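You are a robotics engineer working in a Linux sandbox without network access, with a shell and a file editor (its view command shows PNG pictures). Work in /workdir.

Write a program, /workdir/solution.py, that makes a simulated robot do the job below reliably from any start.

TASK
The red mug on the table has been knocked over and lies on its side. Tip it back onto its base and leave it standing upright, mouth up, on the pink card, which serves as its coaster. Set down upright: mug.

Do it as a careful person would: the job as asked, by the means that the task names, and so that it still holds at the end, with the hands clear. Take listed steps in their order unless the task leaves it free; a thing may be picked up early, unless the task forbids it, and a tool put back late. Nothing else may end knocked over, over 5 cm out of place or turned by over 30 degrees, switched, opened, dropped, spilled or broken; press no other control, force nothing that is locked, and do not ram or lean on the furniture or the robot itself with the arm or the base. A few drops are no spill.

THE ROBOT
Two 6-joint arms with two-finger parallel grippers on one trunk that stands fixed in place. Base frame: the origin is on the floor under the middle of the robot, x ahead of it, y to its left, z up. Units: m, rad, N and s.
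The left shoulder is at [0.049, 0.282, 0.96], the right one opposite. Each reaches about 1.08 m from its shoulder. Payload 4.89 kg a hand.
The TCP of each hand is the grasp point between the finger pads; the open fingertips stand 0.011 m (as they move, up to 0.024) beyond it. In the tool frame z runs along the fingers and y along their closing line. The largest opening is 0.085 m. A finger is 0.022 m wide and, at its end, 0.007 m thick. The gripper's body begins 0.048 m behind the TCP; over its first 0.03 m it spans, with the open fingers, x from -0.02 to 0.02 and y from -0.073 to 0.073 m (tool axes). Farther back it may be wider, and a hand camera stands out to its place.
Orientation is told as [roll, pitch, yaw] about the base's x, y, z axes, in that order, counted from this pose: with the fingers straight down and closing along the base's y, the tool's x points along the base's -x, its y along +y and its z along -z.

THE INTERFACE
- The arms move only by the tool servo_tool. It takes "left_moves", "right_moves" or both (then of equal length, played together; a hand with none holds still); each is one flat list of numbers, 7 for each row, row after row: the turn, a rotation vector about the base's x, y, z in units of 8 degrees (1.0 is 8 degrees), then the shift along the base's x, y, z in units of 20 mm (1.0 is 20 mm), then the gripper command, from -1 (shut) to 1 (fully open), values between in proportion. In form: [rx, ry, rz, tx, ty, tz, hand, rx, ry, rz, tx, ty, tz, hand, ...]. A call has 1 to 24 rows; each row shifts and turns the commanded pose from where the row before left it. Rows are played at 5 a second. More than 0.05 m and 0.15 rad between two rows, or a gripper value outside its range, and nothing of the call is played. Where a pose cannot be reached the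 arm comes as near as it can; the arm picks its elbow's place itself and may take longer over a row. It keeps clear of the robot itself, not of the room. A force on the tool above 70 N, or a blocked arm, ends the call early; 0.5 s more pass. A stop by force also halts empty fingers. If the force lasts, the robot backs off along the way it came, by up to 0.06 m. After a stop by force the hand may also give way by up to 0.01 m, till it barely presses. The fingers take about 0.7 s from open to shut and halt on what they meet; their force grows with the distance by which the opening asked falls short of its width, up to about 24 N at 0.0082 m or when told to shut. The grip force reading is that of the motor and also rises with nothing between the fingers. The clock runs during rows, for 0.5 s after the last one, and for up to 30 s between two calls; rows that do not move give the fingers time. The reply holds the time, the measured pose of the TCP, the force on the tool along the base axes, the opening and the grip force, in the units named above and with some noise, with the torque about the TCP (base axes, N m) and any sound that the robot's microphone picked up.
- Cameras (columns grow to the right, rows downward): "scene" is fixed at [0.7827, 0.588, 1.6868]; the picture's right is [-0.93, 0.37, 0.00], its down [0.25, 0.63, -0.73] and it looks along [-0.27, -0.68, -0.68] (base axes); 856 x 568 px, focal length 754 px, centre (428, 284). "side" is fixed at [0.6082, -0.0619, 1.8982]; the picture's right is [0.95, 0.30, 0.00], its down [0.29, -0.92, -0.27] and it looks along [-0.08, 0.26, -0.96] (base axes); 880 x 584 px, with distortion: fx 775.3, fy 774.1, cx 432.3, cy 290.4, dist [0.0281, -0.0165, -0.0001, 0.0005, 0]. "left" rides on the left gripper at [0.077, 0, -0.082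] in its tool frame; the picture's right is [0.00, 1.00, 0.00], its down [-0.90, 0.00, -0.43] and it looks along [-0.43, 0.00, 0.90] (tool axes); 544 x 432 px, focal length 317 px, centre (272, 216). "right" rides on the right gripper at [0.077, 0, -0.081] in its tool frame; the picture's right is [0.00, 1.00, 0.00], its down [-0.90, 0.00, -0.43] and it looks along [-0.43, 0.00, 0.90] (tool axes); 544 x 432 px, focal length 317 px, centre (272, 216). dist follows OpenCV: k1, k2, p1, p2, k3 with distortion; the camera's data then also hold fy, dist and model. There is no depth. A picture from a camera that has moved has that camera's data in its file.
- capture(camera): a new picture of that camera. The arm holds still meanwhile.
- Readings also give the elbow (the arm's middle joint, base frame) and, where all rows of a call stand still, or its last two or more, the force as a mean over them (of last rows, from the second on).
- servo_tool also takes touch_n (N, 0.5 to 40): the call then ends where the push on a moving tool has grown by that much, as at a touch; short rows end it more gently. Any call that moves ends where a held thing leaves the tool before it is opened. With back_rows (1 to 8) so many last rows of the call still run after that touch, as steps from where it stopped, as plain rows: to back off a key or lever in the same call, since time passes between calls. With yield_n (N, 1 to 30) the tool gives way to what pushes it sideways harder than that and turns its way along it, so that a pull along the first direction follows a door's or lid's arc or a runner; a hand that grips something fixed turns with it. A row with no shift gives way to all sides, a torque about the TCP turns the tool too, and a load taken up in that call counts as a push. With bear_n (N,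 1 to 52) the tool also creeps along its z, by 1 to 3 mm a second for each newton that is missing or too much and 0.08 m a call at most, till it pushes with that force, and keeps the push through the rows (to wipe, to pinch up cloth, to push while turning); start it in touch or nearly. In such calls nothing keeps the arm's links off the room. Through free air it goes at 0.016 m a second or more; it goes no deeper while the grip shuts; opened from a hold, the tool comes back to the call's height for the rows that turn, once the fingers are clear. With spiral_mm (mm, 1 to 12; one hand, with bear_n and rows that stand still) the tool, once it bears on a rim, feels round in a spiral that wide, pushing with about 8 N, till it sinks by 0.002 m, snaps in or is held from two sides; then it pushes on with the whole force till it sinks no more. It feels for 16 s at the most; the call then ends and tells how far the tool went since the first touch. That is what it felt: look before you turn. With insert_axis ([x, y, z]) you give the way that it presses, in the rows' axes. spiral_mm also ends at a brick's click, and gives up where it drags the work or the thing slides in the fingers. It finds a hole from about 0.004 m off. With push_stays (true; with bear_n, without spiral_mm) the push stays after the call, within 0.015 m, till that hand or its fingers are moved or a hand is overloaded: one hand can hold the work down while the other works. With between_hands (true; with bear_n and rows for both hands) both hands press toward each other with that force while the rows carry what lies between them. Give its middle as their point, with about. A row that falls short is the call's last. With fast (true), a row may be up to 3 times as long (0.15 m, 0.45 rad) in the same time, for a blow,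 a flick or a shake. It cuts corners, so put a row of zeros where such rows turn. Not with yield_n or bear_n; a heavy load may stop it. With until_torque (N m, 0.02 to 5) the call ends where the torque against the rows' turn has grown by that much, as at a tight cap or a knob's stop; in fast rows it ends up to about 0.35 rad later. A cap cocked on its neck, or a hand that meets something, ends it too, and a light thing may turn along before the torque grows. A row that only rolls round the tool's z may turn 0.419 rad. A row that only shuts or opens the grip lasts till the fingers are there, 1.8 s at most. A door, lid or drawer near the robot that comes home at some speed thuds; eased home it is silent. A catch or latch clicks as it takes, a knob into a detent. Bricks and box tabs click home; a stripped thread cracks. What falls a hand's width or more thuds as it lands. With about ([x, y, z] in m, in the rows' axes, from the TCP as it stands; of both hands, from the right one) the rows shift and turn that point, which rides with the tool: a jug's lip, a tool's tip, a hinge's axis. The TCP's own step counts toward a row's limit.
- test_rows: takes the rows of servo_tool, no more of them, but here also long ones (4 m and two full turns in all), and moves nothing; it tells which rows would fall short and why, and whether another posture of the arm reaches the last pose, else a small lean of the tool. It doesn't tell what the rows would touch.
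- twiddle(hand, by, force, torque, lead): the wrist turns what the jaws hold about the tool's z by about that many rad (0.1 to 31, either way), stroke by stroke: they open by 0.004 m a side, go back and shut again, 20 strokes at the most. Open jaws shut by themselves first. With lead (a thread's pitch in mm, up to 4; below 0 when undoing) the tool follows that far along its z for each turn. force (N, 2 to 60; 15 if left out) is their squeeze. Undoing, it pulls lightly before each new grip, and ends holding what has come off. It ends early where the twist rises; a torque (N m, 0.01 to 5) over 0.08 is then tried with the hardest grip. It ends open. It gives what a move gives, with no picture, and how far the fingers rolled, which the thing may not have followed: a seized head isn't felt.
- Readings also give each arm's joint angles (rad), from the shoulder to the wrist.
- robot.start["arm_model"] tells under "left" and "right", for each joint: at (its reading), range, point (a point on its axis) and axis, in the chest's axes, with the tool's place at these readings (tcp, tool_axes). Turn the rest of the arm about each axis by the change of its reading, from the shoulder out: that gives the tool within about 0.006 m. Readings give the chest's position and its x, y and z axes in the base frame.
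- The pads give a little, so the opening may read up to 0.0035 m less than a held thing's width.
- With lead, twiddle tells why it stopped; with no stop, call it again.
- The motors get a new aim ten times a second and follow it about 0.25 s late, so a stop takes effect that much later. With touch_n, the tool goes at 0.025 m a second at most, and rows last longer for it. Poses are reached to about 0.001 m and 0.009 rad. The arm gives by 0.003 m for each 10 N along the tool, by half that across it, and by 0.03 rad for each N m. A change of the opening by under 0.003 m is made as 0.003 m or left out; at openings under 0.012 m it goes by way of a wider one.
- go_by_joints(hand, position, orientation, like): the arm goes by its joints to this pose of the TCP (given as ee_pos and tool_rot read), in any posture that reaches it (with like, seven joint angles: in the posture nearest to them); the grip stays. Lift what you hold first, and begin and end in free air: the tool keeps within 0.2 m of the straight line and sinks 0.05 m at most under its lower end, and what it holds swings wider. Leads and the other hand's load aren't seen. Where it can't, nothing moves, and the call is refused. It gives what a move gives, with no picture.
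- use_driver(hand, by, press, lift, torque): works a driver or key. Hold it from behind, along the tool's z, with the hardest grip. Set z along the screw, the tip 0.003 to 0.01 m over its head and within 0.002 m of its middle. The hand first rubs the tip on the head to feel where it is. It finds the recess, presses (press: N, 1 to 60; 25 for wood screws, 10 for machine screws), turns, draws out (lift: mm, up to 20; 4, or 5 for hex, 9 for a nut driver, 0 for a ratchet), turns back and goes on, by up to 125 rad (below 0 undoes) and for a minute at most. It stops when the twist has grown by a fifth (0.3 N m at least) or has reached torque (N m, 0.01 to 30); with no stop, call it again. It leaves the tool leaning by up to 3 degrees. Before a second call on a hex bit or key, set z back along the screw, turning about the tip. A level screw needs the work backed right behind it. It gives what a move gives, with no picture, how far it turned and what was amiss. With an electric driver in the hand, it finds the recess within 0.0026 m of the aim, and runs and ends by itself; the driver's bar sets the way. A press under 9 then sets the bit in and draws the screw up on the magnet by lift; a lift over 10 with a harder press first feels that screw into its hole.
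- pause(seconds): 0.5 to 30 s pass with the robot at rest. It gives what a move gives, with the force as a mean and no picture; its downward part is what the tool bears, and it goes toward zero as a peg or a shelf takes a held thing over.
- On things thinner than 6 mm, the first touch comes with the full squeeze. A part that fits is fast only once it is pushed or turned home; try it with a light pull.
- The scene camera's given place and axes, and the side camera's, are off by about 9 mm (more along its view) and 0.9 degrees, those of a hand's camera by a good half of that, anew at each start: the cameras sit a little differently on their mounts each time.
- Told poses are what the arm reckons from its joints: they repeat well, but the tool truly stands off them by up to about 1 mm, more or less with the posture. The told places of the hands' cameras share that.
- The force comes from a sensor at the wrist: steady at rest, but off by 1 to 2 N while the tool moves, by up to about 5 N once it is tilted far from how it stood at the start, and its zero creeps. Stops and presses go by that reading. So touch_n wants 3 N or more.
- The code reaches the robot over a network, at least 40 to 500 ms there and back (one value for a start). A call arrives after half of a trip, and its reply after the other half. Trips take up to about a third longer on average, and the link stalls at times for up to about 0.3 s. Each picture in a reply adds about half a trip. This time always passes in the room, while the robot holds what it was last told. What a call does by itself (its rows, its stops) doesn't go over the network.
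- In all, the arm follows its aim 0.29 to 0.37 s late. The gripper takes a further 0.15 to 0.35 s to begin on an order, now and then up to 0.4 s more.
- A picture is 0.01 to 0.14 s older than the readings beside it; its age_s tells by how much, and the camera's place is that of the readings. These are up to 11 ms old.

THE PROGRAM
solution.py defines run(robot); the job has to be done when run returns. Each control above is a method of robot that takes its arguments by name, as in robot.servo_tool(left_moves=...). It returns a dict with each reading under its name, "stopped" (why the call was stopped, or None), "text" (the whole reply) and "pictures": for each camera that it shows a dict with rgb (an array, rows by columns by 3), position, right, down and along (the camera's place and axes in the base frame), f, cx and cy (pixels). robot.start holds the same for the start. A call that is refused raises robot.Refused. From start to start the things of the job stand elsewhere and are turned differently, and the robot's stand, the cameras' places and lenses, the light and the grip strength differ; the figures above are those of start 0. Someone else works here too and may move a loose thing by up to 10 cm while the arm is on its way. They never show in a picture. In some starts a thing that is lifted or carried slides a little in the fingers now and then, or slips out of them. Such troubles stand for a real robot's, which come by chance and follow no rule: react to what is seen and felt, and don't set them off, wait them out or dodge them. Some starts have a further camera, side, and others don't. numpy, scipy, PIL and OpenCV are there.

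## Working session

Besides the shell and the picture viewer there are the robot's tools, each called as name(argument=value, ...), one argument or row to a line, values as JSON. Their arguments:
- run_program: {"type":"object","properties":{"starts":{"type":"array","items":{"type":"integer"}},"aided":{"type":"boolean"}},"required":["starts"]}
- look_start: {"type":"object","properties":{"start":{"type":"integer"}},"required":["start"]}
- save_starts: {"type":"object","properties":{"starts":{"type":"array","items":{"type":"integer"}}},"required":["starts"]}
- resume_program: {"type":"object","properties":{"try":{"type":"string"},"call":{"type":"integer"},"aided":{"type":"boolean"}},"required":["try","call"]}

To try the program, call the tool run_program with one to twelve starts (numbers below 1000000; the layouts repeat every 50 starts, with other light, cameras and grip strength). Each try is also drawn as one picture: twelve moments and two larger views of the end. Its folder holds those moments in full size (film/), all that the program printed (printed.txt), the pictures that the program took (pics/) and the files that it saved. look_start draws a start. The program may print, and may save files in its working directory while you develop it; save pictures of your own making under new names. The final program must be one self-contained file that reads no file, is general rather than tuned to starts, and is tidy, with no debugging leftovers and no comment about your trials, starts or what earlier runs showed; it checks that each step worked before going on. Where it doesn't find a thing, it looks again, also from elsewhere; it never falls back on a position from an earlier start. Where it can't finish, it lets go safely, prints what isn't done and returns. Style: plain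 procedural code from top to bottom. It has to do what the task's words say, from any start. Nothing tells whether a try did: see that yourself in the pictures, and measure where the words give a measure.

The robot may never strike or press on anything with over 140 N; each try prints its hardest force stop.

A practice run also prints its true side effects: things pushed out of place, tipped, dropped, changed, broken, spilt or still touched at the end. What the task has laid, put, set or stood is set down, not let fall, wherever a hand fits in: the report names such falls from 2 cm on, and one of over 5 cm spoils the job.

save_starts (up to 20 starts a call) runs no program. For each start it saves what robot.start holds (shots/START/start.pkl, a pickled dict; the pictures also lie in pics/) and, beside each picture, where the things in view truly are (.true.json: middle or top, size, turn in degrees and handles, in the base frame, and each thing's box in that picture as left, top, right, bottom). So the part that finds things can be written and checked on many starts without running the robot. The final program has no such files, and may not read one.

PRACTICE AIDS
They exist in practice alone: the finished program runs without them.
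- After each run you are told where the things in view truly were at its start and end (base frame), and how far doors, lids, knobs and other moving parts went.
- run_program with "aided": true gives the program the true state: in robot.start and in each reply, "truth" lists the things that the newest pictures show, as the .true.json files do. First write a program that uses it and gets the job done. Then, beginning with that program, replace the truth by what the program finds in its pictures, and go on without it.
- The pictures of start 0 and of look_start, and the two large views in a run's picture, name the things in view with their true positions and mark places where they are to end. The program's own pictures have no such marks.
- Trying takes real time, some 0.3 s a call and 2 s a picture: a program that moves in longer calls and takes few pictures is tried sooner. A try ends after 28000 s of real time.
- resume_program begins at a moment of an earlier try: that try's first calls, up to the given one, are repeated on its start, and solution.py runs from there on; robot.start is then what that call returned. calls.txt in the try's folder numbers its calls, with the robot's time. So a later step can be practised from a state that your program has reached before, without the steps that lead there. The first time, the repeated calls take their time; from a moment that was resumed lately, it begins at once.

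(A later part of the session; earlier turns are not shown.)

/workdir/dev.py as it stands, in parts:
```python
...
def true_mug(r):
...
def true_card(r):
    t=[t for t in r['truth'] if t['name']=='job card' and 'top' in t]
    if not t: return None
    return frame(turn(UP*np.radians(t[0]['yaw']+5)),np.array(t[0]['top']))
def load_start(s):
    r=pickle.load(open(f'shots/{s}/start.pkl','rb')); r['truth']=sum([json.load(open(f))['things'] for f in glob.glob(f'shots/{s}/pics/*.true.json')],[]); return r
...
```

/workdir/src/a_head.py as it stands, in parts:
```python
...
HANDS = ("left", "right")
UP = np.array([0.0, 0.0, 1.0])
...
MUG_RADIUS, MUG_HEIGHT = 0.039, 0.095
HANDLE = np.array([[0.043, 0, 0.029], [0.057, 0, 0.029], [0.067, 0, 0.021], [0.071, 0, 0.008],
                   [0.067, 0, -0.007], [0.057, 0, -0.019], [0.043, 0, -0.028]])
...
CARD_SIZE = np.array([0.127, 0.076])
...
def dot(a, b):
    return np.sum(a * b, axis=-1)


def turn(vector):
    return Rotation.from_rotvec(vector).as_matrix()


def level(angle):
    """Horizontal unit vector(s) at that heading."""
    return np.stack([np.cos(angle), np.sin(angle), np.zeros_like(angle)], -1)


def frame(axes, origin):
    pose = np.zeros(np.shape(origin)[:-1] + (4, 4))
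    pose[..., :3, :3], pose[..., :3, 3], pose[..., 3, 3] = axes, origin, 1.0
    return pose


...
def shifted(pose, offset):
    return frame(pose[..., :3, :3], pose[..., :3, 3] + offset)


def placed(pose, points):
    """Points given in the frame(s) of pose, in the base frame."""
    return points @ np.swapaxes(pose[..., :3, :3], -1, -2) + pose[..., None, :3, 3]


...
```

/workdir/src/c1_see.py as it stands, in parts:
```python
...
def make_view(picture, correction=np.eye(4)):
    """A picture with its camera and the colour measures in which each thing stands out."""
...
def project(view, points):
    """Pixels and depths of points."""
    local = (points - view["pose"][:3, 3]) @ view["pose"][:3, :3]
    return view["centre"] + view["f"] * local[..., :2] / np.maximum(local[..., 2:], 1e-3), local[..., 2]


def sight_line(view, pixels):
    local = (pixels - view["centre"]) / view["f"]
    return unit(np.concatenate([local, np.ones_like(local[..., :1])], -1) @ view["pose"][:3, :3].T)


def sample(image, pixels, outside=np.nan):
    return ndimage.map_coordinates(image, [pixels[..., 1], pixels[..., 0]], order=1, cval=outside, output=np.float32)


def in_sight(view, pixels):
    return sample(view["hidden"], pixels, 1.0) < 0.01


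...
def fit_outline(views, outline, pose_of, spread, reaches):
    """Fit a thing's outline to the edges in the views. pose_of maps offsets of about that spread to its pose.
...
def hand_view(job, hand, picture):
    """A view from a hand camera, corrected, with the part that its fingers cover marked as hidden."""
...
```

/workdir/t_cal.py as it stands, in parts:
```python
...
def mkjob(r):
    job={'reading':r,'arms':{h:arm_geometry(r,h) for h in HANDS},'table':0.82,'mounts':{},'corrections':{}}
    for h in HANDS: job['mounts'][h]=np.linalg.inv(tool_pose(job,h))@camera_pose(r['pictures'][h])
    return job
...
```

```bash
cd /workdir && cat src/c1_see.py src/d_plan.py src/dev_aided.py
```

```text
# ---------------------------------------------------------------- pictures

def camera_pose(picture):
    along = unit(np.array(picture["along"]))
    right = unit(picture["right"] - dot(picture["right"], along) * along)
    return frame_xz(right, along, np.array(picture["position"]))


def make_view(picture, correction=np.eye(4)):
    """A picture with its camera and the colour measures in which each thing stands out."""
    rgb = np.asarray(picture["rgb"], np.float32)
    if picture.get("dist") is not None and len(picture["dist"]) == 5:
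        matrix = np.array([[picture["f"], 0, picture["cx"]], [0, picture.get("fy", picture["f"]), picture["cy"]], [0, 0, 1]])
        rgb = cv2.undistort(rgb, matrix, np.array(picture["dist"], float))
    red, green, blue = np.moveaxis(cv2.GaussianBlur(rgb, (0, 0), 0.8) + 1.0, -1, 0)
    return {"pose": camera_pose(picture) @ correction, "f": picture["f"],
            "centre": np.array([picture["cx"], picture["cy"]]) - 0.5, "hidden": np.zeros(red.shape, np.uint8),
            "red": red - green, "pink": blue - green, "pale": blue - red, "dark": -green,
            "tint": np.dstack([np.log(red / green), np.log(blue / green), np.log(green)])}


def project(view, points):
    """Pixels and depths of points."""
    local = (points - view["pose"][:3, 3]) @ view["pose"][:3, :3]
    return view["centre"] + view["f"] * local[..., :2] / np.maximum(local[..., 2:], 1e-3), local[..., 2]


def sight_line(view, pixels):
    local = (pixels - view["centre"]) / view["f"]
    return unit(np.concatenate([local, np.ones_like(local[..., :1])], -1) @ view["pose"][:3, :3].T)


def sample(image, pixels, outside=np.nan):
    return ndimage.map_coordinates(image, [pixels[..., 1], pixels[..., 0]], order=1, cval=outside, output=np.float32)


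def in_sight(view, pixels):
    return sample(view["hidden"], pixels, 1.0) < 0.01


def find_edges(view, pose, curve, reach):
    """Search across a model curve for its edge: model points, pixel normals, edge pixels, and how many were in sight.

    A curve is (points, a point on its inner side, colour measure, 1 if that is higher inside or else -1)."""
    points, inner, measure, sign = curve
    pixels, depth = project(view, placed(pose, points))
    normals = unit(np.gradient(pixels, axis=0)[:, ::-1] * [1, -1])
    normals *= np.sign(dot(normals, pixels - project(view, placed(pose, inner[None]))[0]))[:, None]
    width = max(reach * view["f"] / max(np.median(depth), 0.03), 2.0)
    offsets = np.linspace(-width - 1, width + 1, 2 * int(2 * width) + 5)
    profiles = sign * sample(view[measure], pixels[:, None] + offsets[:, None] * normals[:, None])
    fall = np.nan_to_num(profiles[:, :-4] - profiles[:, 4:])
    peak = np.clip(np.argmax(fall * (1 - 0.4 * (offsets[2:-2] / width) ** 2), axis=1), 1, fall.shape[1] - 2)
    before, top, after = (fall[np.arange(len(peak)), peak + k] for k in (-1, 0, 1))
    fraction = np.clip((after - before) / np.maximum(4 * top - 2 * before - 2 * after, 1e-3), -1, 1)
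    edges = pixels + (offsets[peak + 2] + fraction * (offsets[1] - offsets[0]))[:, None] * normals
    seen = in_sight(view, pixels) & (depth > 0.02)
    good = seen & in_sight(view, edges) & (top > 6)
    return points[good], normals[good], edges[good], seen.sum()


def fit_outline(views, outline, pose_of, spread, reaches):
    """Fit a thing's outline to the edges in the views. pose_of maps offsets of about that spread to its pose.

    Returns the pose and the share of the outline in sight that lies on an edge."""
    values, spread = np.zeros(len(spread)), np.array(spread)
    for reach in reaches:
        pose, matches, count = pose_of(values * spread), [], 0
        for view in views:
            eye = placed(np.linalg.inv(pose), view["pose"][None, :3, 3])[0]
            found = [find_edges(view, pose, curve, reach) for curve in outline(eye)]
            count += sum(part[3] for part in found)
            if found:
                matches.append([view] + [np.concatenate([part[k] for part in found]) for k in range(3)])
        if sum(len(match[1]) for match in matches) < 12:
            return pose, 0.0

        def errors(trial):
            at = pose_of(trial * spread)
            return np.concatenate([dot(project(view, placed(at, points))[0] - edges, normals)
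                                   for view, points, normals, edges in matches] + [trial])

        result = least_squares(errors, values, loss="soft_l1" if reach > 0.005 else "cauchy", x_scale="jac", max_nfev=12)
        values = result.x
    return pose_of(values * spread), np.exp(-0.5 * (result.fun[:-len(values)] / 1.2) ** 2).sum() / max(count, 1)


def nudged(pose, offsets):
    """The pose shifted and turned along its own axes by six offsets."""
    return pose @ frame(turn(offsets[3:]), offsets[:3])


# ---------------------------------------------------------------- the hand cameras

FINGER_TIP, FINGER_TOP, FINGER_SIDE = 0.0110, 0.0090, -0.0110


def finger_outline(half):
    """Edges of the finger pads as the hand's own camera sees them, in the tool frame."""
    curves = []
    for side in (1, -1):
        inner = np.array([0.004, side * (half + 0.004), -0.005])
        for first, last, count in (([FINGER_TOP, half + 0.0015, FINGER_TIP], [FINGER_TOP, half + 0.0055, FINGER_TIP], 10),
                                   ([0.005, half, FINGER_TIP], [-0.005, half, FINGER_TIP], 10),
                                   ([FINGER_SIDE, half, 0.003], [FINGER_SIDE, half, -0.02], 16)):
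            curves.append((np.linspace(first, last, count) * [1, side, 1], inner, "dark", 1))
    return curves


def calibrate(job, hand, pictures):
    """The correction of a hand camera's given pose that puts its open fingers where its pictures show them."""
    view = make_view(pictures[0])
    view["pose"] = job["mounts"][hand]
    view["dark"] = np.mean([make_view(picture)["dark"] for picture in pictures], axis=0)
    curves = finger_outline(job["reading"][hand + "_gripper_width"] / 2)
    fits = []
    for across, down in itertools.product((0.0, -0.005, 0.005), repeat=2):
        guess = shifted(np.eye(4), view["pose"][:3, :2] @ [across, down])
        fits.append(fit_outline([view], lambda eye: curves, lambda v: nudged(guess, v),
                                [0.003] * 3 + [0.002] * 3, (0.005, 0.003, 0.0015)))
    pose, share = max(fits, key=lambda fit: fit[1])
    return np.linalg.inv(pose @ view["pose"]) @ view["pose"], share


def hand_view(job, hand, picture):
    """A view from a hand camera, corrected, with the part that its fingers cover marked as hidden."""
    view = make_view(picture, job["corrections"][hand])
    own = dict(view, pose=job["mounts"][hand] @ job["corrections"][hand])
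    half = job["reading"][hand + "_gripper_width"] / 2
    finger = np.array([[x * wide, half + y, z] for x in (-1, 1) for wide, y, z in (
        (0.012, -0.001, 0.012), (0.012, 0.009, 0.012), (0.012, 0.017, -0.002), (0.012, -0.001, -0.04), (0.02, 0.04, -0.035))])
    for side in (1, -1):
        hull = cv2.convexHull(np.round(project(own, finger * [1, side, 1])[0]).astype(np.int32))
        cv2.fillConvexPoly(view["hidden"], hull, 1)
    return view


# ---------------------------------------------------------------- planning

# The open hand as balls in the tool frame: x, y, z, radius.
HAND_BALLS = np.array([[x, y, 0.013, 0.0] for x in (-0.011, 0.011) for y in (-0.05, 0.05)]
                      + [[0, y, -0.06, 0.022] for y in (-0.055, 0.055)]
                      + [[0, 0, -0.09, 0.042], [0, 0, -0.14, 0.045], [0, 0, -0.19, 0.045], [0.086, 0, -0.1, 0.032]])
HOUSING_RADIUS = 0.07
MUG_POINTS = np.vstack([HANDLE] + [MUG_RADIUS * level(np.arange(12) * np.pi / 6) + UP * end * MUG_HEIGHT
                                   for end in (-0.5, 0.0, 0.5)])
CARRY_HEIGHTS = (0.05, 0.07)


def hand_margin(job, hand, poses):
    """Least room (m) of the arm at each pose: to its own limits, to the table and to what lies on it."""
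    arm = job["arms"][hand]
    balls, housings = placed(poses, HAND_BALLS[:, :3]), solve_arm(arm, poses)[2]
    wanted = np.where(HAND_BALLS[:, 3] > 0, HAND_BALLS[:, 3] + 0.012, 0.004)
    fingers = balls[..., 2] - wanted - ground(job, balls, np.digitize(HAND_BALLS[:, 3], [0.01, 0.04]))
    fingers[..., :4] *= 10
    wrist = housings[..., 2] - HOUSING_RADIUS - 0.02 - ground(job, housings, 3)
    return np.min([posture_margin(arm, poses), fingers.min(-1), wrist.min(-1)], axis=0)


def way_out(pose, distance):
    """The pose that far up and back, reached without any shift along the fingers' closing line."""
    closing, fingers = pose[..., :3, 1], pose[..., :3, 2]
    return shifted(pose, distance * unit(UP - closing[..., 2:] * closing - 0.3 * fingers))


def grips():
    """Ways to take the mug across its body, clear of the handle: tool poses in the mug's frame, and their slants."""
    poses, slants = [], []
    for slant, around, camera in itertools.product(np.radians([-45, -30, -15, 0, 10, 15, 20, 25, 30, 37, 45, 60, 90]),
                                                   np.radians([-136, -131, -126, 126, 131, 136, 180]), (1, -1)):
        fingers = -np.cos(slant) * level(around) - np.sin(slant) * UP
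        across = camera * (np.cos(slant) * UP - np.sin(slant) * level(around))
        poses.append(frame_xz(across, fingers, UP * np.sign(slant) * (MUG_HEIGHT / 2 - 0.025)))
        slants.append(slant)
    return np.array(poses), np.array(slants)


def working_margin(job, hand, poses):
    """The margin at gripping poses and on the way out of them."""
    return np.minimum(hand_margin(job, hand, poses), hand_margin(job, hand, way_out(poses, 0.07)))


def carry_path(job, hand, mug, goal, grip, heights=CARRY_HEIGHTS):
    """Tool poses that carry the held mug low over the table, round the clutter, to above its goal; or None."""
    arm = job["arms"][hand]
    first, last = solve_arm(arm, np.array([mug @ grip, goal @ grip]))[0]
    t = np.linspace(0, 1, 36)[:, None]
    chord = goal[:3, 3] - mug[:3, 3]
    for height, bulge, lead in itertools.product(heights, (0, 0.05, -0.05, 0.1, -0.1, 0.16, -0.16), (1, 2, 0.5)):
        share = np.c_[np.repeat(t ** lead, 5, axis=1), 1 - (1 - t) ** lead]
        mugs = tool_poses(arm, first + share * (last - first)) @ np.linalg.inv(grip)
        mugs[:, :3, 3] = mug[:3, 3] + t * chord + bulge * np.sin(np.pi * t) * unit(np.cross(UP, chord))
        mugs[:, 2, 3] = job["table"] + height + underside(mugs)
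        points = placed(mugs, MUG_POINTS)
        if ((points[..., 2] - ground(job, points, 1)).min() > 0.01 and over_table(job, mugs[3:-3, :3, 3]).all()
                and hand_margin(job, hand, mugs @ grip).min() > 0):
            return mugs @ grip, height + 0.05 * abs(bulge)
    return None


def plan_move(job, mug, goals, goal_costs):
    """The best hand, grip and goal by which the mug can be taken to one of the goals; None if there is none."""
    poses, slants = grips()
    options = []
    for hand in HANDS:
        at_mug = working_margin(job, hand, mug @ poses)
        for k in np.flatnonzero(at_mug > 0):
            at_goal = working_margin(job, hand, goals @ poses[k])
            joints = solve_arm(job["arms"][hand], np.concatenate([[mug], goals]) @ poses[k])[0]
            costs = (goal_costs + 0.1 * np.abs(joints[1:] - joints[0]).max(1) + max(0.5 - abs(slants[k]), 0)
                     - 20 * min(at_mug[k], 0.015) - 15 * np.minimum(at_goal, 0.03))
            options += [(costs[g], hand, k, g) for g in np.flatnonzero(at_goal > 0)]
    best = None
    for cost, hand, k, g in sorted(options)[:120]:
        if best and cost + 10 * CARRY_HEIGHTS[0] >= best["cost"]:
            break
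        found = carry_path(job, hand, mug, goals[g], poses[k])
        if found and (best is None or cost + 10 * found[1] < best["cost"]):
            best = {"cost": cost + 10 * found[1], "hand": hand, "grip": poses[k], "goal": goals[g]}
    return best


def card_goals(job, card):
    """The mug standing in the middle of the card with its handle any way round, dearer where that is cramped."""
    centre = np.r_[card[:2, 3], job["table"] + MUG_HEIGHT / 2]
    goals = np.array([standing_pose(centre, heading) for heading in np.radians(np.arange(0.0, 360.0, 10.0))])
    handles = placed(goals, HANDLE)
    return goals, 2.0 * (ground(job, handles, 1) > handles[..., 2]).any(1)

import pickle
LOG=[]
def ground(job,pts,k): return np.full(pts.shape[:-1],job['table'])
def over_table(job,p): return np.ones(len(p),bool)
def true_mug(r):
    m=[t for t in r['truth'] if t['name']=='mug'][0]
    c=np.array(m['centre']); h=np.array(m['handles'][0])
    if m['tilt']>60:
        x=level(np.radians(m['yaw'])); x=x*np.cos(HANDLE_DIP)-UP*np.sin(HANDLE_DIP)
        a=level(np.radians(m['yaw']+90)); a=a*np.sign(dot(h-c,a))
        return frame_xz(x,a,c-x*0.019)
    x=level(np.radians(m['yaw']))
    return frame_xz(x,UP,c-x*0.019)
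def true_card(r):
    return frame(np.eye(3),np.array([t for t in r['truth'] if t['name']=='job card' and 'top' in t][0]['top']))
def snap(job,tag,cams):
    for c in cams:
        r={**job['reading'],**job['robot'].capture(camera=c)}; LOG.append((tag,c,r))
    pickle.dump(LOG,open('log.pkl','wb'))
    return r
def say(job,tag,hand):
    r=job['reading']; m=[t for t in r['truth'] if t['name']=='mug']; s=''
    if m:
        m=m[0]; T=np.linalg.inv(tool_pose(job,hand)); s=f"t{m['tilt']} {(placed(T,np.array([m['centre'],m['handles'][0]]))*1000).round().astype(int).ravel()}"
    print(tag,r['time_s'],r[hand+'_gripper_width'],r[hand+'_grasp_force'],s,[k+str(v) for k,v in r.items() if 'reach' in k or 'sound' in k or 'hear' in k])
def run(robot):
    r=robot.start
    job={'robot':robot,'reading':r,'arms':{h:arm_geometry(r,h) for h in HANDS},'table':0.82,'mounts':{}}
    for h in HANDS:
        p=r['pictures'][h]; job['mounts'][h]=np.linalg.inv(tool_pose(job,h))@frame_xz(unit(p['right']-dot(p['right'],p['along'])*p['along']),unit(p['along']),p['position'])
    LOG.append(('start',None,r))
    mug,card=true_mug(r),true_card(r)
    for attempt in range(3):
        for name,t in (('card',card),('mug',mug)):
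            for h in HANDS:
                eye=t[:3,3]*[1,1,0]+[-0.12,0.2*job['arms'][h]['side'],job['table']+0.4]; eye[0]=max(eye[0],0.33)
                if not travel(job,h,viewing_pose(job,h,eye,t[:3,3])): print('short',h,name)
            r=snap(job,'look_'+name,HANDS)
        mug,card=true_mug(r),true_card(r)
        plan=plan_move(job,mug,*card_goals(job,card))
        if plan is None: print('no plan'); return
        hand,grip,goal=plan['hand'],plan['grip'],plan['goal']; other=HANDS[hand=='left']
        print(hand,np.degrees(np.arcsin(-grip[2,2])).round(),np.degrees(solve_arm(job['arms'][hand],np.array([mug@grip,goal@grip]))[0]).round().tolist())
        travel(job,other,viewing_pose(job,other,np.array([0.45,0.42*job['arms'][other]['side'],1.25]),card[:3,3]))
        if not travel(job,hand,way_out(mug@grip,0.08)): print('short pre')
        r=snap(job,'pre',[hand]); say(job,'pre',hand)
        m2=true_mug(r)
        if np.abs(m2-mug).max()>0.02: print('moved'); mug=m2; continue
        follow(job,hand,[mug@grip],OPEN,step=0.01,touch_n=6)
        set_grip(job,hand,SHUT); say(job,'shut',hand); snap(job,'shut',[hand])
        P=carry_path(job,hand,mug,goal,grip)[0]
        ok=follow(job,hand,P[:1],SHUT,step=0.012); say(job,'lift',hand)
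        for part in (P[1:12],P[12:24],P[24:]):
            if ok: ok=follow(job,hand,part,SHUT,step=0.025,angle=0.1); say(job,'carry',hand)
        if ok:
            r=snap(job,'over',[hand,other])
            c2=true_card(r)
            if np.abs(c2-card).max()>0.003: print('card moved',c2[:3,3]-card[:3,3]); goal=shifted(goal,c2[:3,3]-card[:3,3]); card=c2; ok=follow(job,hand,[shifted(goal@grip,UP*0.05)],SHUT)
        if ok:
            follow(job,hand,[shifted(goal@grip,UP*0.012)],SHUT,step=0.012)
            follow(job,hand,[shifted(goal@grip,-UP*0.01)],SHUT,step=0.003,touch_n=4); say(job,'touch',hand)
        set_grip(job,hand,OPEN); say(job,'open',hand)
        follow(job,hand,[way_out(tool_pose(job,hand),0.09)],OPEN,step=0.015)
        r=snap(job,'away',[hand,other]); say(job,'away',hand)
        mug,card=true_mug(r),true_card(r)
        print('off by',(mug[:2,3]-card[:2,3]).round(3))
        if ok:
            t=card[:3,3]
            for h in (hand,other):
                eye=t*[1,1,0]+[-0.12,0.2*job['arms'][h]['side'],job['table']+0.4]; eye[0]=max(eye[0],0.33)
                if not travel(job,h,viewing_pose(job,h,eye,t)): print('short',h)
            snap(job,'end',HANDS)
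            return
```

```bash
cd /workdir && cat dev.py t_cal.py mont.py logm.py; cat shots/0/pics/*scene*.true.json 2>/dev/null | head -c 3000; ls shots/0 shots/0/pics
```

```text
import pickle,json,glob,time,os,sys
exec(open('src/a_head.py').read()+open('src/b_arm.py').read())
np.set_printoptions(precision=3,suppress=True,linewidth=200)
def true_mug(r):
    m=[t for t in r['truth'] if t['name']=='mug']
    if not m: return None
    m=m[0]; c=np.array(m['centre']); h=np.array(m['handles'][0])
    if m['tilt']>60:
        x=level(np.radians(m['yaw'])); x=x*np.cos(HANDLE_DIP)-UP*np.sin(HANDLE_DIP)
        a=level(np.radians(m['yaw']+90)); a=a*np.sign(dot(h-c,a))
        return frame_xz(x,a,c-x*0.019)
    x=level(np.radians(m['yaw']))
    return frame_xz(x,UP,c-x*0.019)
def true_card(r):
    t=[t for t in r['truth'] if t['name']=='job card' and 'top' in t]
    if not t: return None
    return frame(turn(UP*np.radians(t[0]['yaw']+5)),np.array(t[0]['top']))
def load_start(s):
    r=pickle.load(open(f'shots/{s}/start.pkl','rb')); r['truth']=sum([json.load(open(f))['things'] for f in glob.glob(f'shots/{s}/pics/*.true.json')],[]); return r
def pproj(p,X):
    d=X-p['position']; z=d@p['along']; return np.stack([p['cx']+p['f']*(d@p['right'])/z,p['cy']+p['f']*(d@p['down'])/z],-1)
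exec(open('dev.py').read()+open('src/c1_see.py').read())
from PIL import Image
def mkjob(r):
    job={'reading':r,'arms':{h:arm_geometry(r,h) for h in HANDS},'table':0.82,'mounts':{},'corrections':{}}
    for h in HANDS: job['mounts'][h]=np.linalg.inv(tool_pose(job,h))@camera_pose(r['pictures'][h])
    return job
def overlay(pic,view,pose,curves,box,k=4):
    im=np.ascontiguousarray(cv2.resize(pic['rgb'],None,fx=k,fy=k,interpolation=cv2.INTER_CUBIC))
    for c in curves:
        for p in project(view,placed(pose,c[0]))[0]: cv2.circle(im,tuple(np.round((p+.5)*k-.5).astype(int).tolist()),1,(0,255,0),-1)
    cs,_=cv2.findContours(cv2.resize(view['hidden'],None,fx=k,fy=k,interpolation=0),0,1); cv2.drawContours(im,cs,-1,(0,0,255),1)
    return Image.fromarray(im).crop([int(b*k) for b in box])
if __name__=='__main__':
  out=[];ims=[];t=time.time()
  for s in range(20):
    r=load_start(s); job=mkjob(r)
    for h in HANDS:
        C,sh=calibrate(job,h,[r['pictures'][h]]); job['corrections'][h]=C
        out.append(np.r_[C[:3,3]*1000,np.degrees(Rotation.from_matrix(C[:3,:3]).as_rotvec()),sh])
        if s in(2,3):
            v=hand_view(job,h,r['pictures'][h]); v['pose']=job['mounts'][h]@C
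            ims.append(overlay(r['pictures'][h],v,np.eye(4),finger_outline(0.0426),(0,250,544,432),3))
  out=np.array(out); print(time.time()-t,out.mean(0),out.std(0),np.sort(out[:,6]).round(2))
  o=Image.new('RGB',(1632,546*2))
  for i,im in enumerate(ims[:2]): o.paste(im,(0,546*i))
  o.save('view/m.png')
import sys
from PIL import Image, ImageDraw
out=sys.argv[1]; cols=int(sys.argv[2]); fs=sys.argv[3:]
W=1600//cols; H=int(W*432/544)
o=Image.new('RGB',(W*cols,H*((len(fs)+cols-1)//cols)))
for i,f in enumerate(fs):
    im=Image.open(f).convert('RGB'); im.thumbnail((W,H)); ImageDraw.Draw(im).text((3,3),f.replace('runs/','').replace('/pics',''),fill=(0,255,0)); o.paste(im,(W*(i%cols),H*(i//cols)))
o.save(out)
import pickle,sys
from PIL import Image
import os
os.makedirs('/tmp/lm',exist_ok=True)
fs=[]
for a in sys.argv[2:]:
    run,tags=a.split(':'); L=pickle.load(open(f'runs/{run}/log.pkl','rb'))
    for i,(t,c,r) in enumerate(L):
        if c and (t in tags.split(',') or f'{t}_{c}' in tags.split(',')):
            f=f'/tmp/lm/{run[-7:]}_{i}_{t}_{c}.png'; Image.fromarray(r['pictures'][c]['rgb']).save(f); fs.append(f)
os.system(f'python3 mont.py view/m.png {sys.argv[1]} '+' '.join(fs))
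{"time_s": 0.0, "things": [{"name": "mug", "centre": [0.819, 0.055, 0.851], "size": [0.116, 0.078, 0.095], "yaw": -73.0, "tilt": 89, "foot_top_z": [0.789, 0.912], "handles": [[0.841, 0.011, 0.827]], "box": [207, 481, 309, 568]}, {"name": "job card", "top": [0.48, 0.149, 0.822], "size": [0.12, 0.07], "yaw": -30.0}]}shots/0:
pics
start.pkl

shots/0/pics:
000_left.json
000_left.png
000_left.true.json
000_right.json
000_right.png
000_right.true.json
000_scene.json
000_scene.png
000_scene.true.json
000_side.json
000_side.png
000_side.true.json
```

```bash
cd /workdir && python3 logm.py 4 005_start1:look_card,look_mug 005_start4:look_card,look_mug 005_start12:look_card,look_mug
```

```text
(no output)
```

View /workdir/view/m.png

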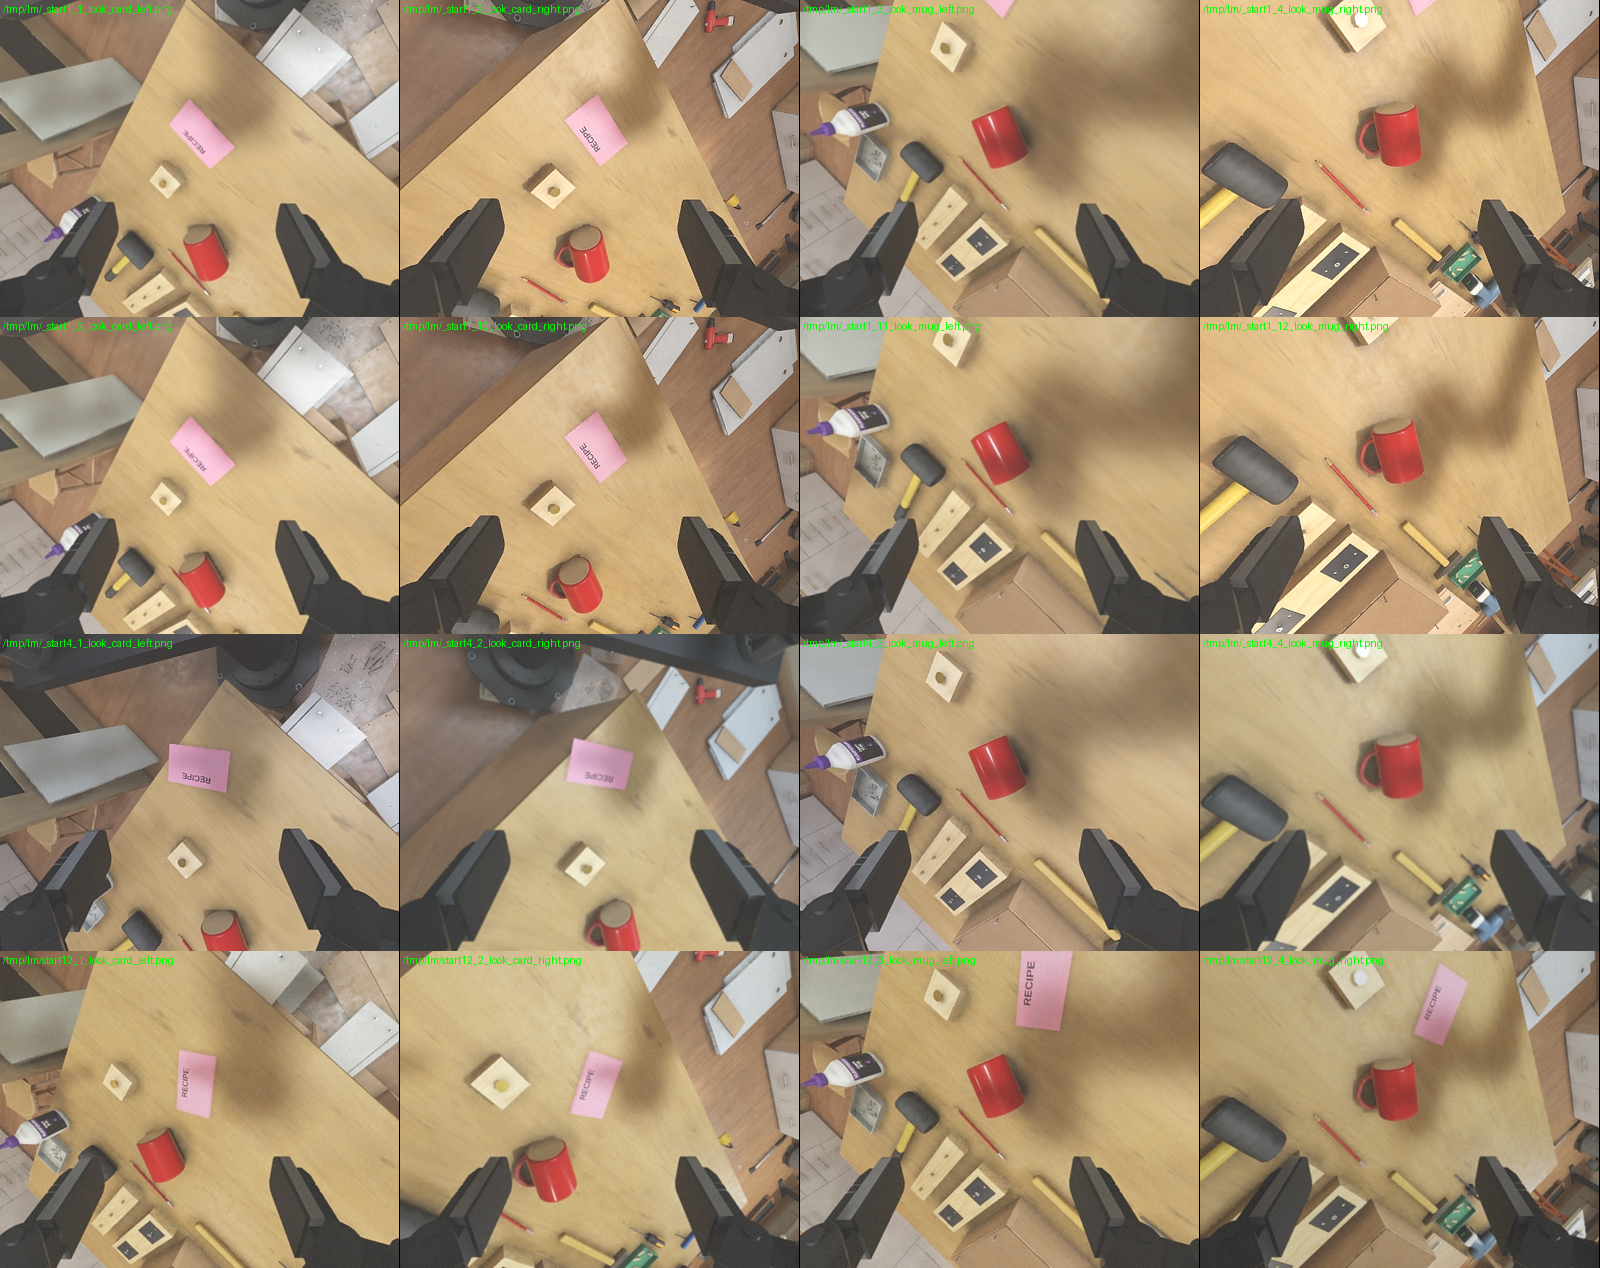

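```bash
cd /workdir && python3 logm.py 4 006_start1:pre,shut,over,away,end 006_start2:pre,shut,over_left,end_left
```

```text
(no output)
```

View /workdir/view/m.png

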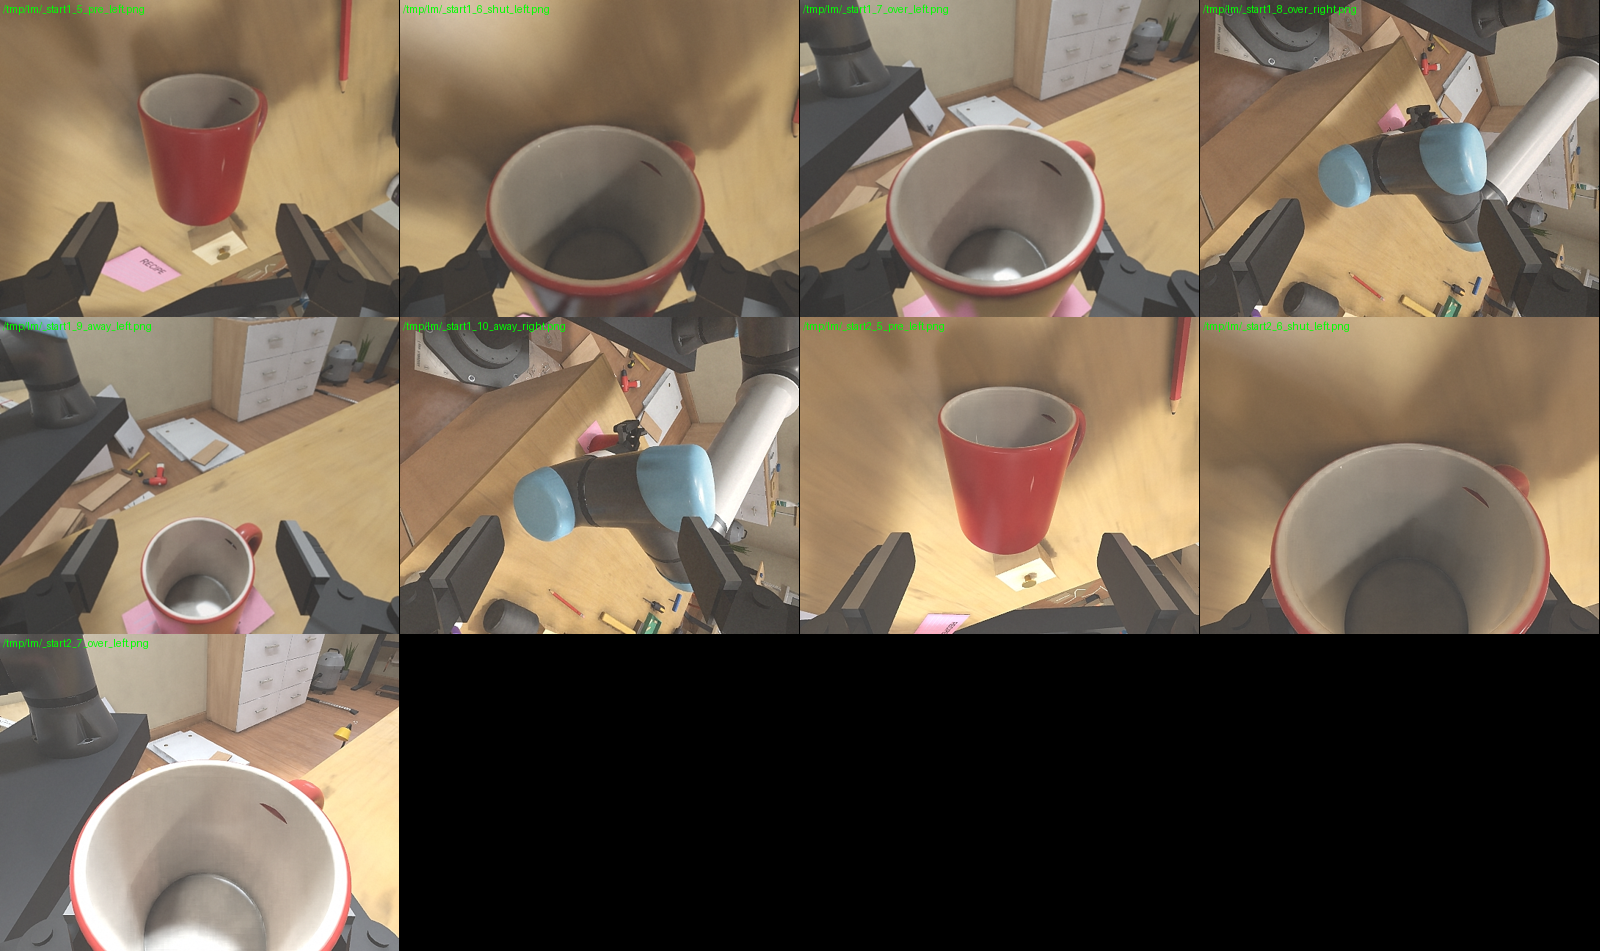

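```bash
cd /workdir && cat > src/c2_find.py <<'EOF'


# ---------------------------------------------------------------- finding the mug and the card

RIM_RADIUS, MOUTH_RADIUS, FOOT_RADIUS, BASE_RADIUS = 0.0392, 0.0375, 0.0375, 0.0345
SHOULDER = 0.0455
CELL = 0.002


def arc(radius, height, first=0.0, last=2 * np.pi, count=24):
    return radius * level(np.linspace(first, last, count)) + height * UP


def mug_outline(eye):
    """The edges of the mug that show from an eye in its frame."""
    facing, half = np.arctan2(eye[1], eye[0]), np.arccos(min(MUG_RADIUS / max(np.hypot(*eye[:2]), 1e-6), 1.0))
    near = (facing - 0.85 * half, facing + 0.85 * half)
    curves = []
    for angle in (facing - half, facing + half):
        if half > 0.5 and np.cos(angle) < 0.5:
            ends = FOOT_RADIUS * level(angle) - SHOULDER * UP, RIM_RADIUS * level(angle) + SHOULDER * UP
            curves.append((np.linspace(*ends, 24)[2:-2], np.zeros(3), "red", 1))
    for end, outer, inner in ((1, RIM_RADIUS, MOUTH_RADIUS), (-1, FOOT_RADIUS, BASE_RADIUS)):
        top = end * MUG_HEIGHT / 2
        slope = (end * eye[2] - MUG_HEIGHT / 2) / np.linalg.norm(eye)
        if slope > 0.3 and end == 1:
            curves.append((arc(inner, top, count=48), top * UP, "pale", 1))
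        elif slope > 0.1 and half > 0.5:
            curves.append((arc(inner, top, *near), top * UP, "red", -1))
        elif half > 0.5:
            curves.append((arc(outer, end * SHOULDER, *near), -top * UP, "red", 1))
    return curves


def card_outline(eye):
    corners = np.array([[1, 1, 0], [-1, 1, 0], [-1, -1, 0], [1, -1, 0], [1, 1, 0]]) * np.r_[CARD_SIZE / 2, 0]
    return [(np.linspace(a, b, 24)[2:-2], np.zeros(3), "pink", 1) for a, b in zip(corners, corners[1:])]


def is_red(view):
    return (view["tint"][..., 0] > 0.55) & (view["red"] > 25)


def is_pink(view):
    reddish, bluish, light = np.moveaxis(view["tint"], -1, 0)
    return (reddish > 0.04) & (reddish < 0.5) & (bluish > 0.02) & (reddish + bluish > 0.1) & (light > 4)


def on_plane(eye, points, height):
    """Where the sight lines from the eye through the points meet a level plane."""
    return eye + (points - eye) * (height - eye[2]) / np.minimum(points[..., 2:] - eye[2], -1e-3)


def from_above(view, image, centre, cells, cell=CELL):
    """An image of the view laid onto the level square round centre; 0 where the view shows nothing."""
    across = cell * (np.arange(2 * cells + 1) - cells)
    pixels, depth = project(view, centre + np.dstack(np.meshgrid(across, across, 0.0)))
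    return sample(image, pixels, 0.0) * (in_sight(view, pixels) & (depth > 0.02))


def to_cells(points, cells, cell=CELL):
    return np.round(points[..., :2] / cell + cells).astype(np.int32)


def sightings(views, is_colour):
    """Patches of a colour that are not thin: eye, sight line and solid angle of each."""
    found = []
    for view in views:
        mask = cv2.morphologyEx(is_colour(view).astype(np.uint8), cv2.MORPH_OPEN, np.ones((5, 5), np.uint8))
        _, _, stats, middles = cv2.connectedComponentsWithStats(mask)
        for area, middle in zip(stats[1:, cv2.CC_STAT_AREA], middles[1:]):
            line = sight_line(view, middle)
            if area > 120 and line[2] < -0.2:
                found.append((view["pose"][:3, 3], line, area * dot(line, view["pose"][:3, 2]) ** 3 / view["f"] ** 2))
    return found


def rough_place(found, thing, table):
    """Where most sightings of the right size agree on the mug or the card, and how well; (None, 0) if nowhere."""
    if not found:
        return None, 0.0
    eyes, lines, angles = (np.array(column) for column in zip(*found))
    places = np.array([on_plane(eye, eye + line, table + MUG_RADIUS * (thing == "mug")) for eye, line in zip(eyes, lines)])
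    areas = angles * dot(places - eyes, places - eyes)
    ratio = np.log(areas / 0.006 if thing == "mug" else areas / -lines[:, 2] / CARD_SIZE.prod())
    fitting = np.exp(-0.5 * (ratio / np.where(ratio > 0, 0.5, 1.0)) ** 2)
    fitting *= (places[:, 0] > 0.2) & (np.linalg.norm(places[:, :2], axis=1) < 1.25)
    support = fitting * np.exp(-0.5 * (np.linalg.norm(places[:, None] - places, axis=-1) / 0.035) ** 2)
    best = support[np.argmax(support.sum(1) * (fitting > 0))]
    return (best @ places / best.sum(), best.sum()) if best.sum() > 0.15 else (None, 0.0)


def rough_table(reds, pinks):
    """The height of the table at which the sightings agree best."""
    heights = np.arange(0.55, 1.1, 0.005)
    return heights[np.argmax([rough_place(reds, "mug", z)[1] + rough_place(pinks, "card", z)[1] for z in heights])]


def best_match(evidence, poses, stencil, near):
    """Slide each pose's stencils over the views' evidence; the pose and place that collect the most of it."""
    scored = []
    for pose in poses:
        scores = sum(cv2.matchTemplate(image, stencil(pose, k), cv2.TM_CCORR) for k, image in enumerate(evidence))
        _, top, _, where = cv2.minMaxLoc(scores)
        scored.append((top, shifted(pose, np.r_[CELL * (np.array(where) - len(scores) // 2), 0])))
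    best_match.scored = scored
    return max(scored, key=lambda entry: entry[0])[1]


def mug_stencil(eye, mug, cells=55):
    """The mug as an eye sees it against the plane of its middle: where it is red, and where its mouth (1) or base (-1) shows."""
    def flat(points):
        return to_cells(on_plane(eye, placed(mug, points), mug[2, 3]) - mug[:3, 3], cells)

    stencil = np.zeros((2 * cells + 1, 2 * cells + 1, 2), np.float32)
    cv2.polylines(stencil, [flat(HANDLE)], False, (1, 0), 4)
    cv2.fillConvexPoly(stencil, cv2.convexHull(flat(np.vstack([arc(RIM_RADIUS, SHOULDER), arc(FOOT_RADIUS, -SHOULDER)]))), (1, 0))
    for end, radius in ((1, MOUTH_RADIUS), (-1, BASE_RADIUS)):
        if end * dot(eye - mug[:3, 3], mug[:3, 2]) > MUG_HEIGHT / 2:
            cv2.fillConvexPoly(stencil, flat(arc(radius, end * MUG_HEIGHT / 2)), (-0.3, 0.5 * end))
    return stencil


def table_tint(view, near):
    """The usual colour round a place on the table, in this view."""
    around = project(view, near + np.vstack([arc(radius, 0.0) for radius in (0.07, 0.1, 0.13)]))[0]
    around = np.round(around[in_sight(view, around)]).astype(int)
    return np.median(view["tint"][around[:, 1], around[:, 0]], axis=0) if len(around) else np.zeros(3)


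def fit_mug(views, near, table):
    """The pose of the mug at rest about there, lying or standing; None if the views do not show it well."""
    evidence = []
    for view in views:
        tint = view["tint"] - table_tint(view, np.r_[near[:2], table])
        paler = np.clip((tint[..., 1] - tint[..., 0] - 0.11) / 0.06, -1, 1) * ~is_red(view)
        evidence.append(np.dstack([from_above(view, image, np.r_[near[:2], table + 0.043], 80)
                                   for image in (2.0 * is_red(view) - 1.0, paler)]))
    poses = [kind(np.r_[near[:2], table + height], heading, way) for kind, height in ((lying_pose, MUG_RADIUS), (standing_pose, MUG_HEIGHT / 2))
             for heading in np.radians(np.arange(0.0, 360.0, 10.0)) for way in (1, -1)]
    guess = best_match(evidence, poses, lambda pose, k: mug_stencil(views[k]["pose"][:3, 3], pose), near)
    swing = 0.1 * (abs(guess[2, 2]) < 0.5)
    pose, share = fit_outline(views, mug_outline, lambda v: frame(turn(v[3] * UP) @ guess[:3, :3], guess[:3, 3] + v[:3]),
                              [0.01, 0.01, 0.005, swing], (0.01, 0.006, 0.003, 0.002))
    return pose, share, guess


def fit_card(views, near, table):
    """The pose of the card about there; None if the views do not show it well."""
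    centre = np.r_[near[:2], table]

    def stencil(pose, _, cells=40):
        corners = np.array([curve[0][0] for curve in card_outline(None)])
        return cv2.fillConvexPoly(np.zeros((2 * cells + 1,) * 2, np.float32), to_cells(placed(pose, CARD_CORNERS) - centre, cells), 1)

    evidence = [from_above(view, 2.0 * is_pink(view) - 1.0, centre, 80) for view in views]
    poses = [frame(turn(heading * UP), centre) for heading in np.radians(np.arange(0.0, 180.0, 6.0))]
    guess = best_match(evidence, poses, stencil, near)
    pose, share = fit_outline(views, card_outline, lambda v: frame(turn(v[3] * UP) @ guess[:3, :3], guess[:3, 3] + v[:3]),
                              [0.01, 0.01, 0.01, 0.1], (0.015, 0.008, 0.004, 0.002))
    return pose, share, guess
CARD_CORNERS = np.array([[1, 1, 0], [-1, 1, 0], [-1, -1, 0], [1, -1, 0]]) * np.r_[CARD_SIZE / 2, 0]
EOF
cat > t_rough.py <<'EOF'
exec(open('t_cal.py').read().split("if __name__")[0]+open('src/c2_find.py').read())
for s in range(20):
    r=load_start(s); job=mkjob(r); job['corrections']={h:np.eye(4) for h in HANDS}
    t=time.time()
    views=[hand_view(job,c,p) if c in HANDS else make_view(p) for c,p in r['pictures'].items()]
    reds,pinks=sightings(views,is_red),sightings(views,is_pink)
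    z=rough_table(reds,pinks); m,ms=rough_place(reds,'mug',z); c,cs=rough_place(pinks,'card',z)
    print(s,len(views),len(reds),len(pinks),round(z,3),None if m is None else ((m-true_mug(r)[:3,3])*1000).round(),round(ms,2),None if c is None else ((c-true_card(r)[:3,3])*1000).round(),round(cs,2),round(time.time()-t,2))
EOF
python3 t_rough.py
```

```text
0 4 6 7 0.835 [ 5.  9. 14.] 3.49 [-5.  7. 13.] 2.73 0.1
1 4 6 9 0.835 [-3.  3. 14.] 3.75 [-4. -1. 13.] 3.76 0.07
2 4 6 9 0.835 [ 5.  3. 14.] 3.62 [-6.  2. 13.] 3.82 0.04
3 4 4 9 0.82 [13.  9. -1.] 3.4 [ 2.  3. -2.] 3.88 0.04
4 4 7 9 0.825 [16.  3.  4.] 3.77 [3. 4. 3.] 3.62 0.04
5 4 5 10 0.83 [ 1. -0.  9.] 3.76 [-3. -4.  8.] 3.9 0.04
6 4 5 6 0.82 [26. -1. -1.] 3.23 [ 8.  2. -2.] 3.75 0.04
7 4 6 6 0.82 [18.  4. -1.] 3.74 [ 4.  1. -2.] 3.82 0.04
8 4 6 7 0.82 [ 5.  4. -1.] 3.82 [-4.  4. -2.] 3.84 0.04
9 4 6 7 0.84 [ 7.  1. 19.] 3.73 [-1. -3. 18.] 3.67 0.04
10 4 4 8 0.83 [11. -1.  9.] 3.56 [-2. -3.  8.] 3.73 0.04
11 4 6 7 0.835 [ 8.  1. 14.] 3.76 [-5. -6. 13.] 3.79 0.04
12 4 6 5 0.825 [10.  3.  4.] 3.6 [-3. -5.  3.] 2.86 0.04
13 4 7 8 0.84 [ 4.  3. 19.] 3.84 [-2.  2. 18.] 3.83 0.04
14 4 6 8 0.84 [ 7.  4. 19.] 3.68 [-2.  1. 18.] 3.78 0.05
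15 4 5 7 0.83 [12.  7.  9.] 3.89 [2. 2. 8.] 3.79 0.04
16 4 5 6 0.835 [ 3.  2. 14.] 3.79 [-3. -2. 13.] 3.91 0.04
17 4 5 7 0.85 [-3.  9. 29.] 3.72 [-7. -1. 28.] 3.74 0.05
18 4 4 6 0.84 [-5. -2. 19.] 2.8 [-6. -3. 18.] 3.86 0.04
19 4 5 7 0.82 [ 6. -3. -1.] 3.64 [-5. -4. -2.] 3.9 0.04
```

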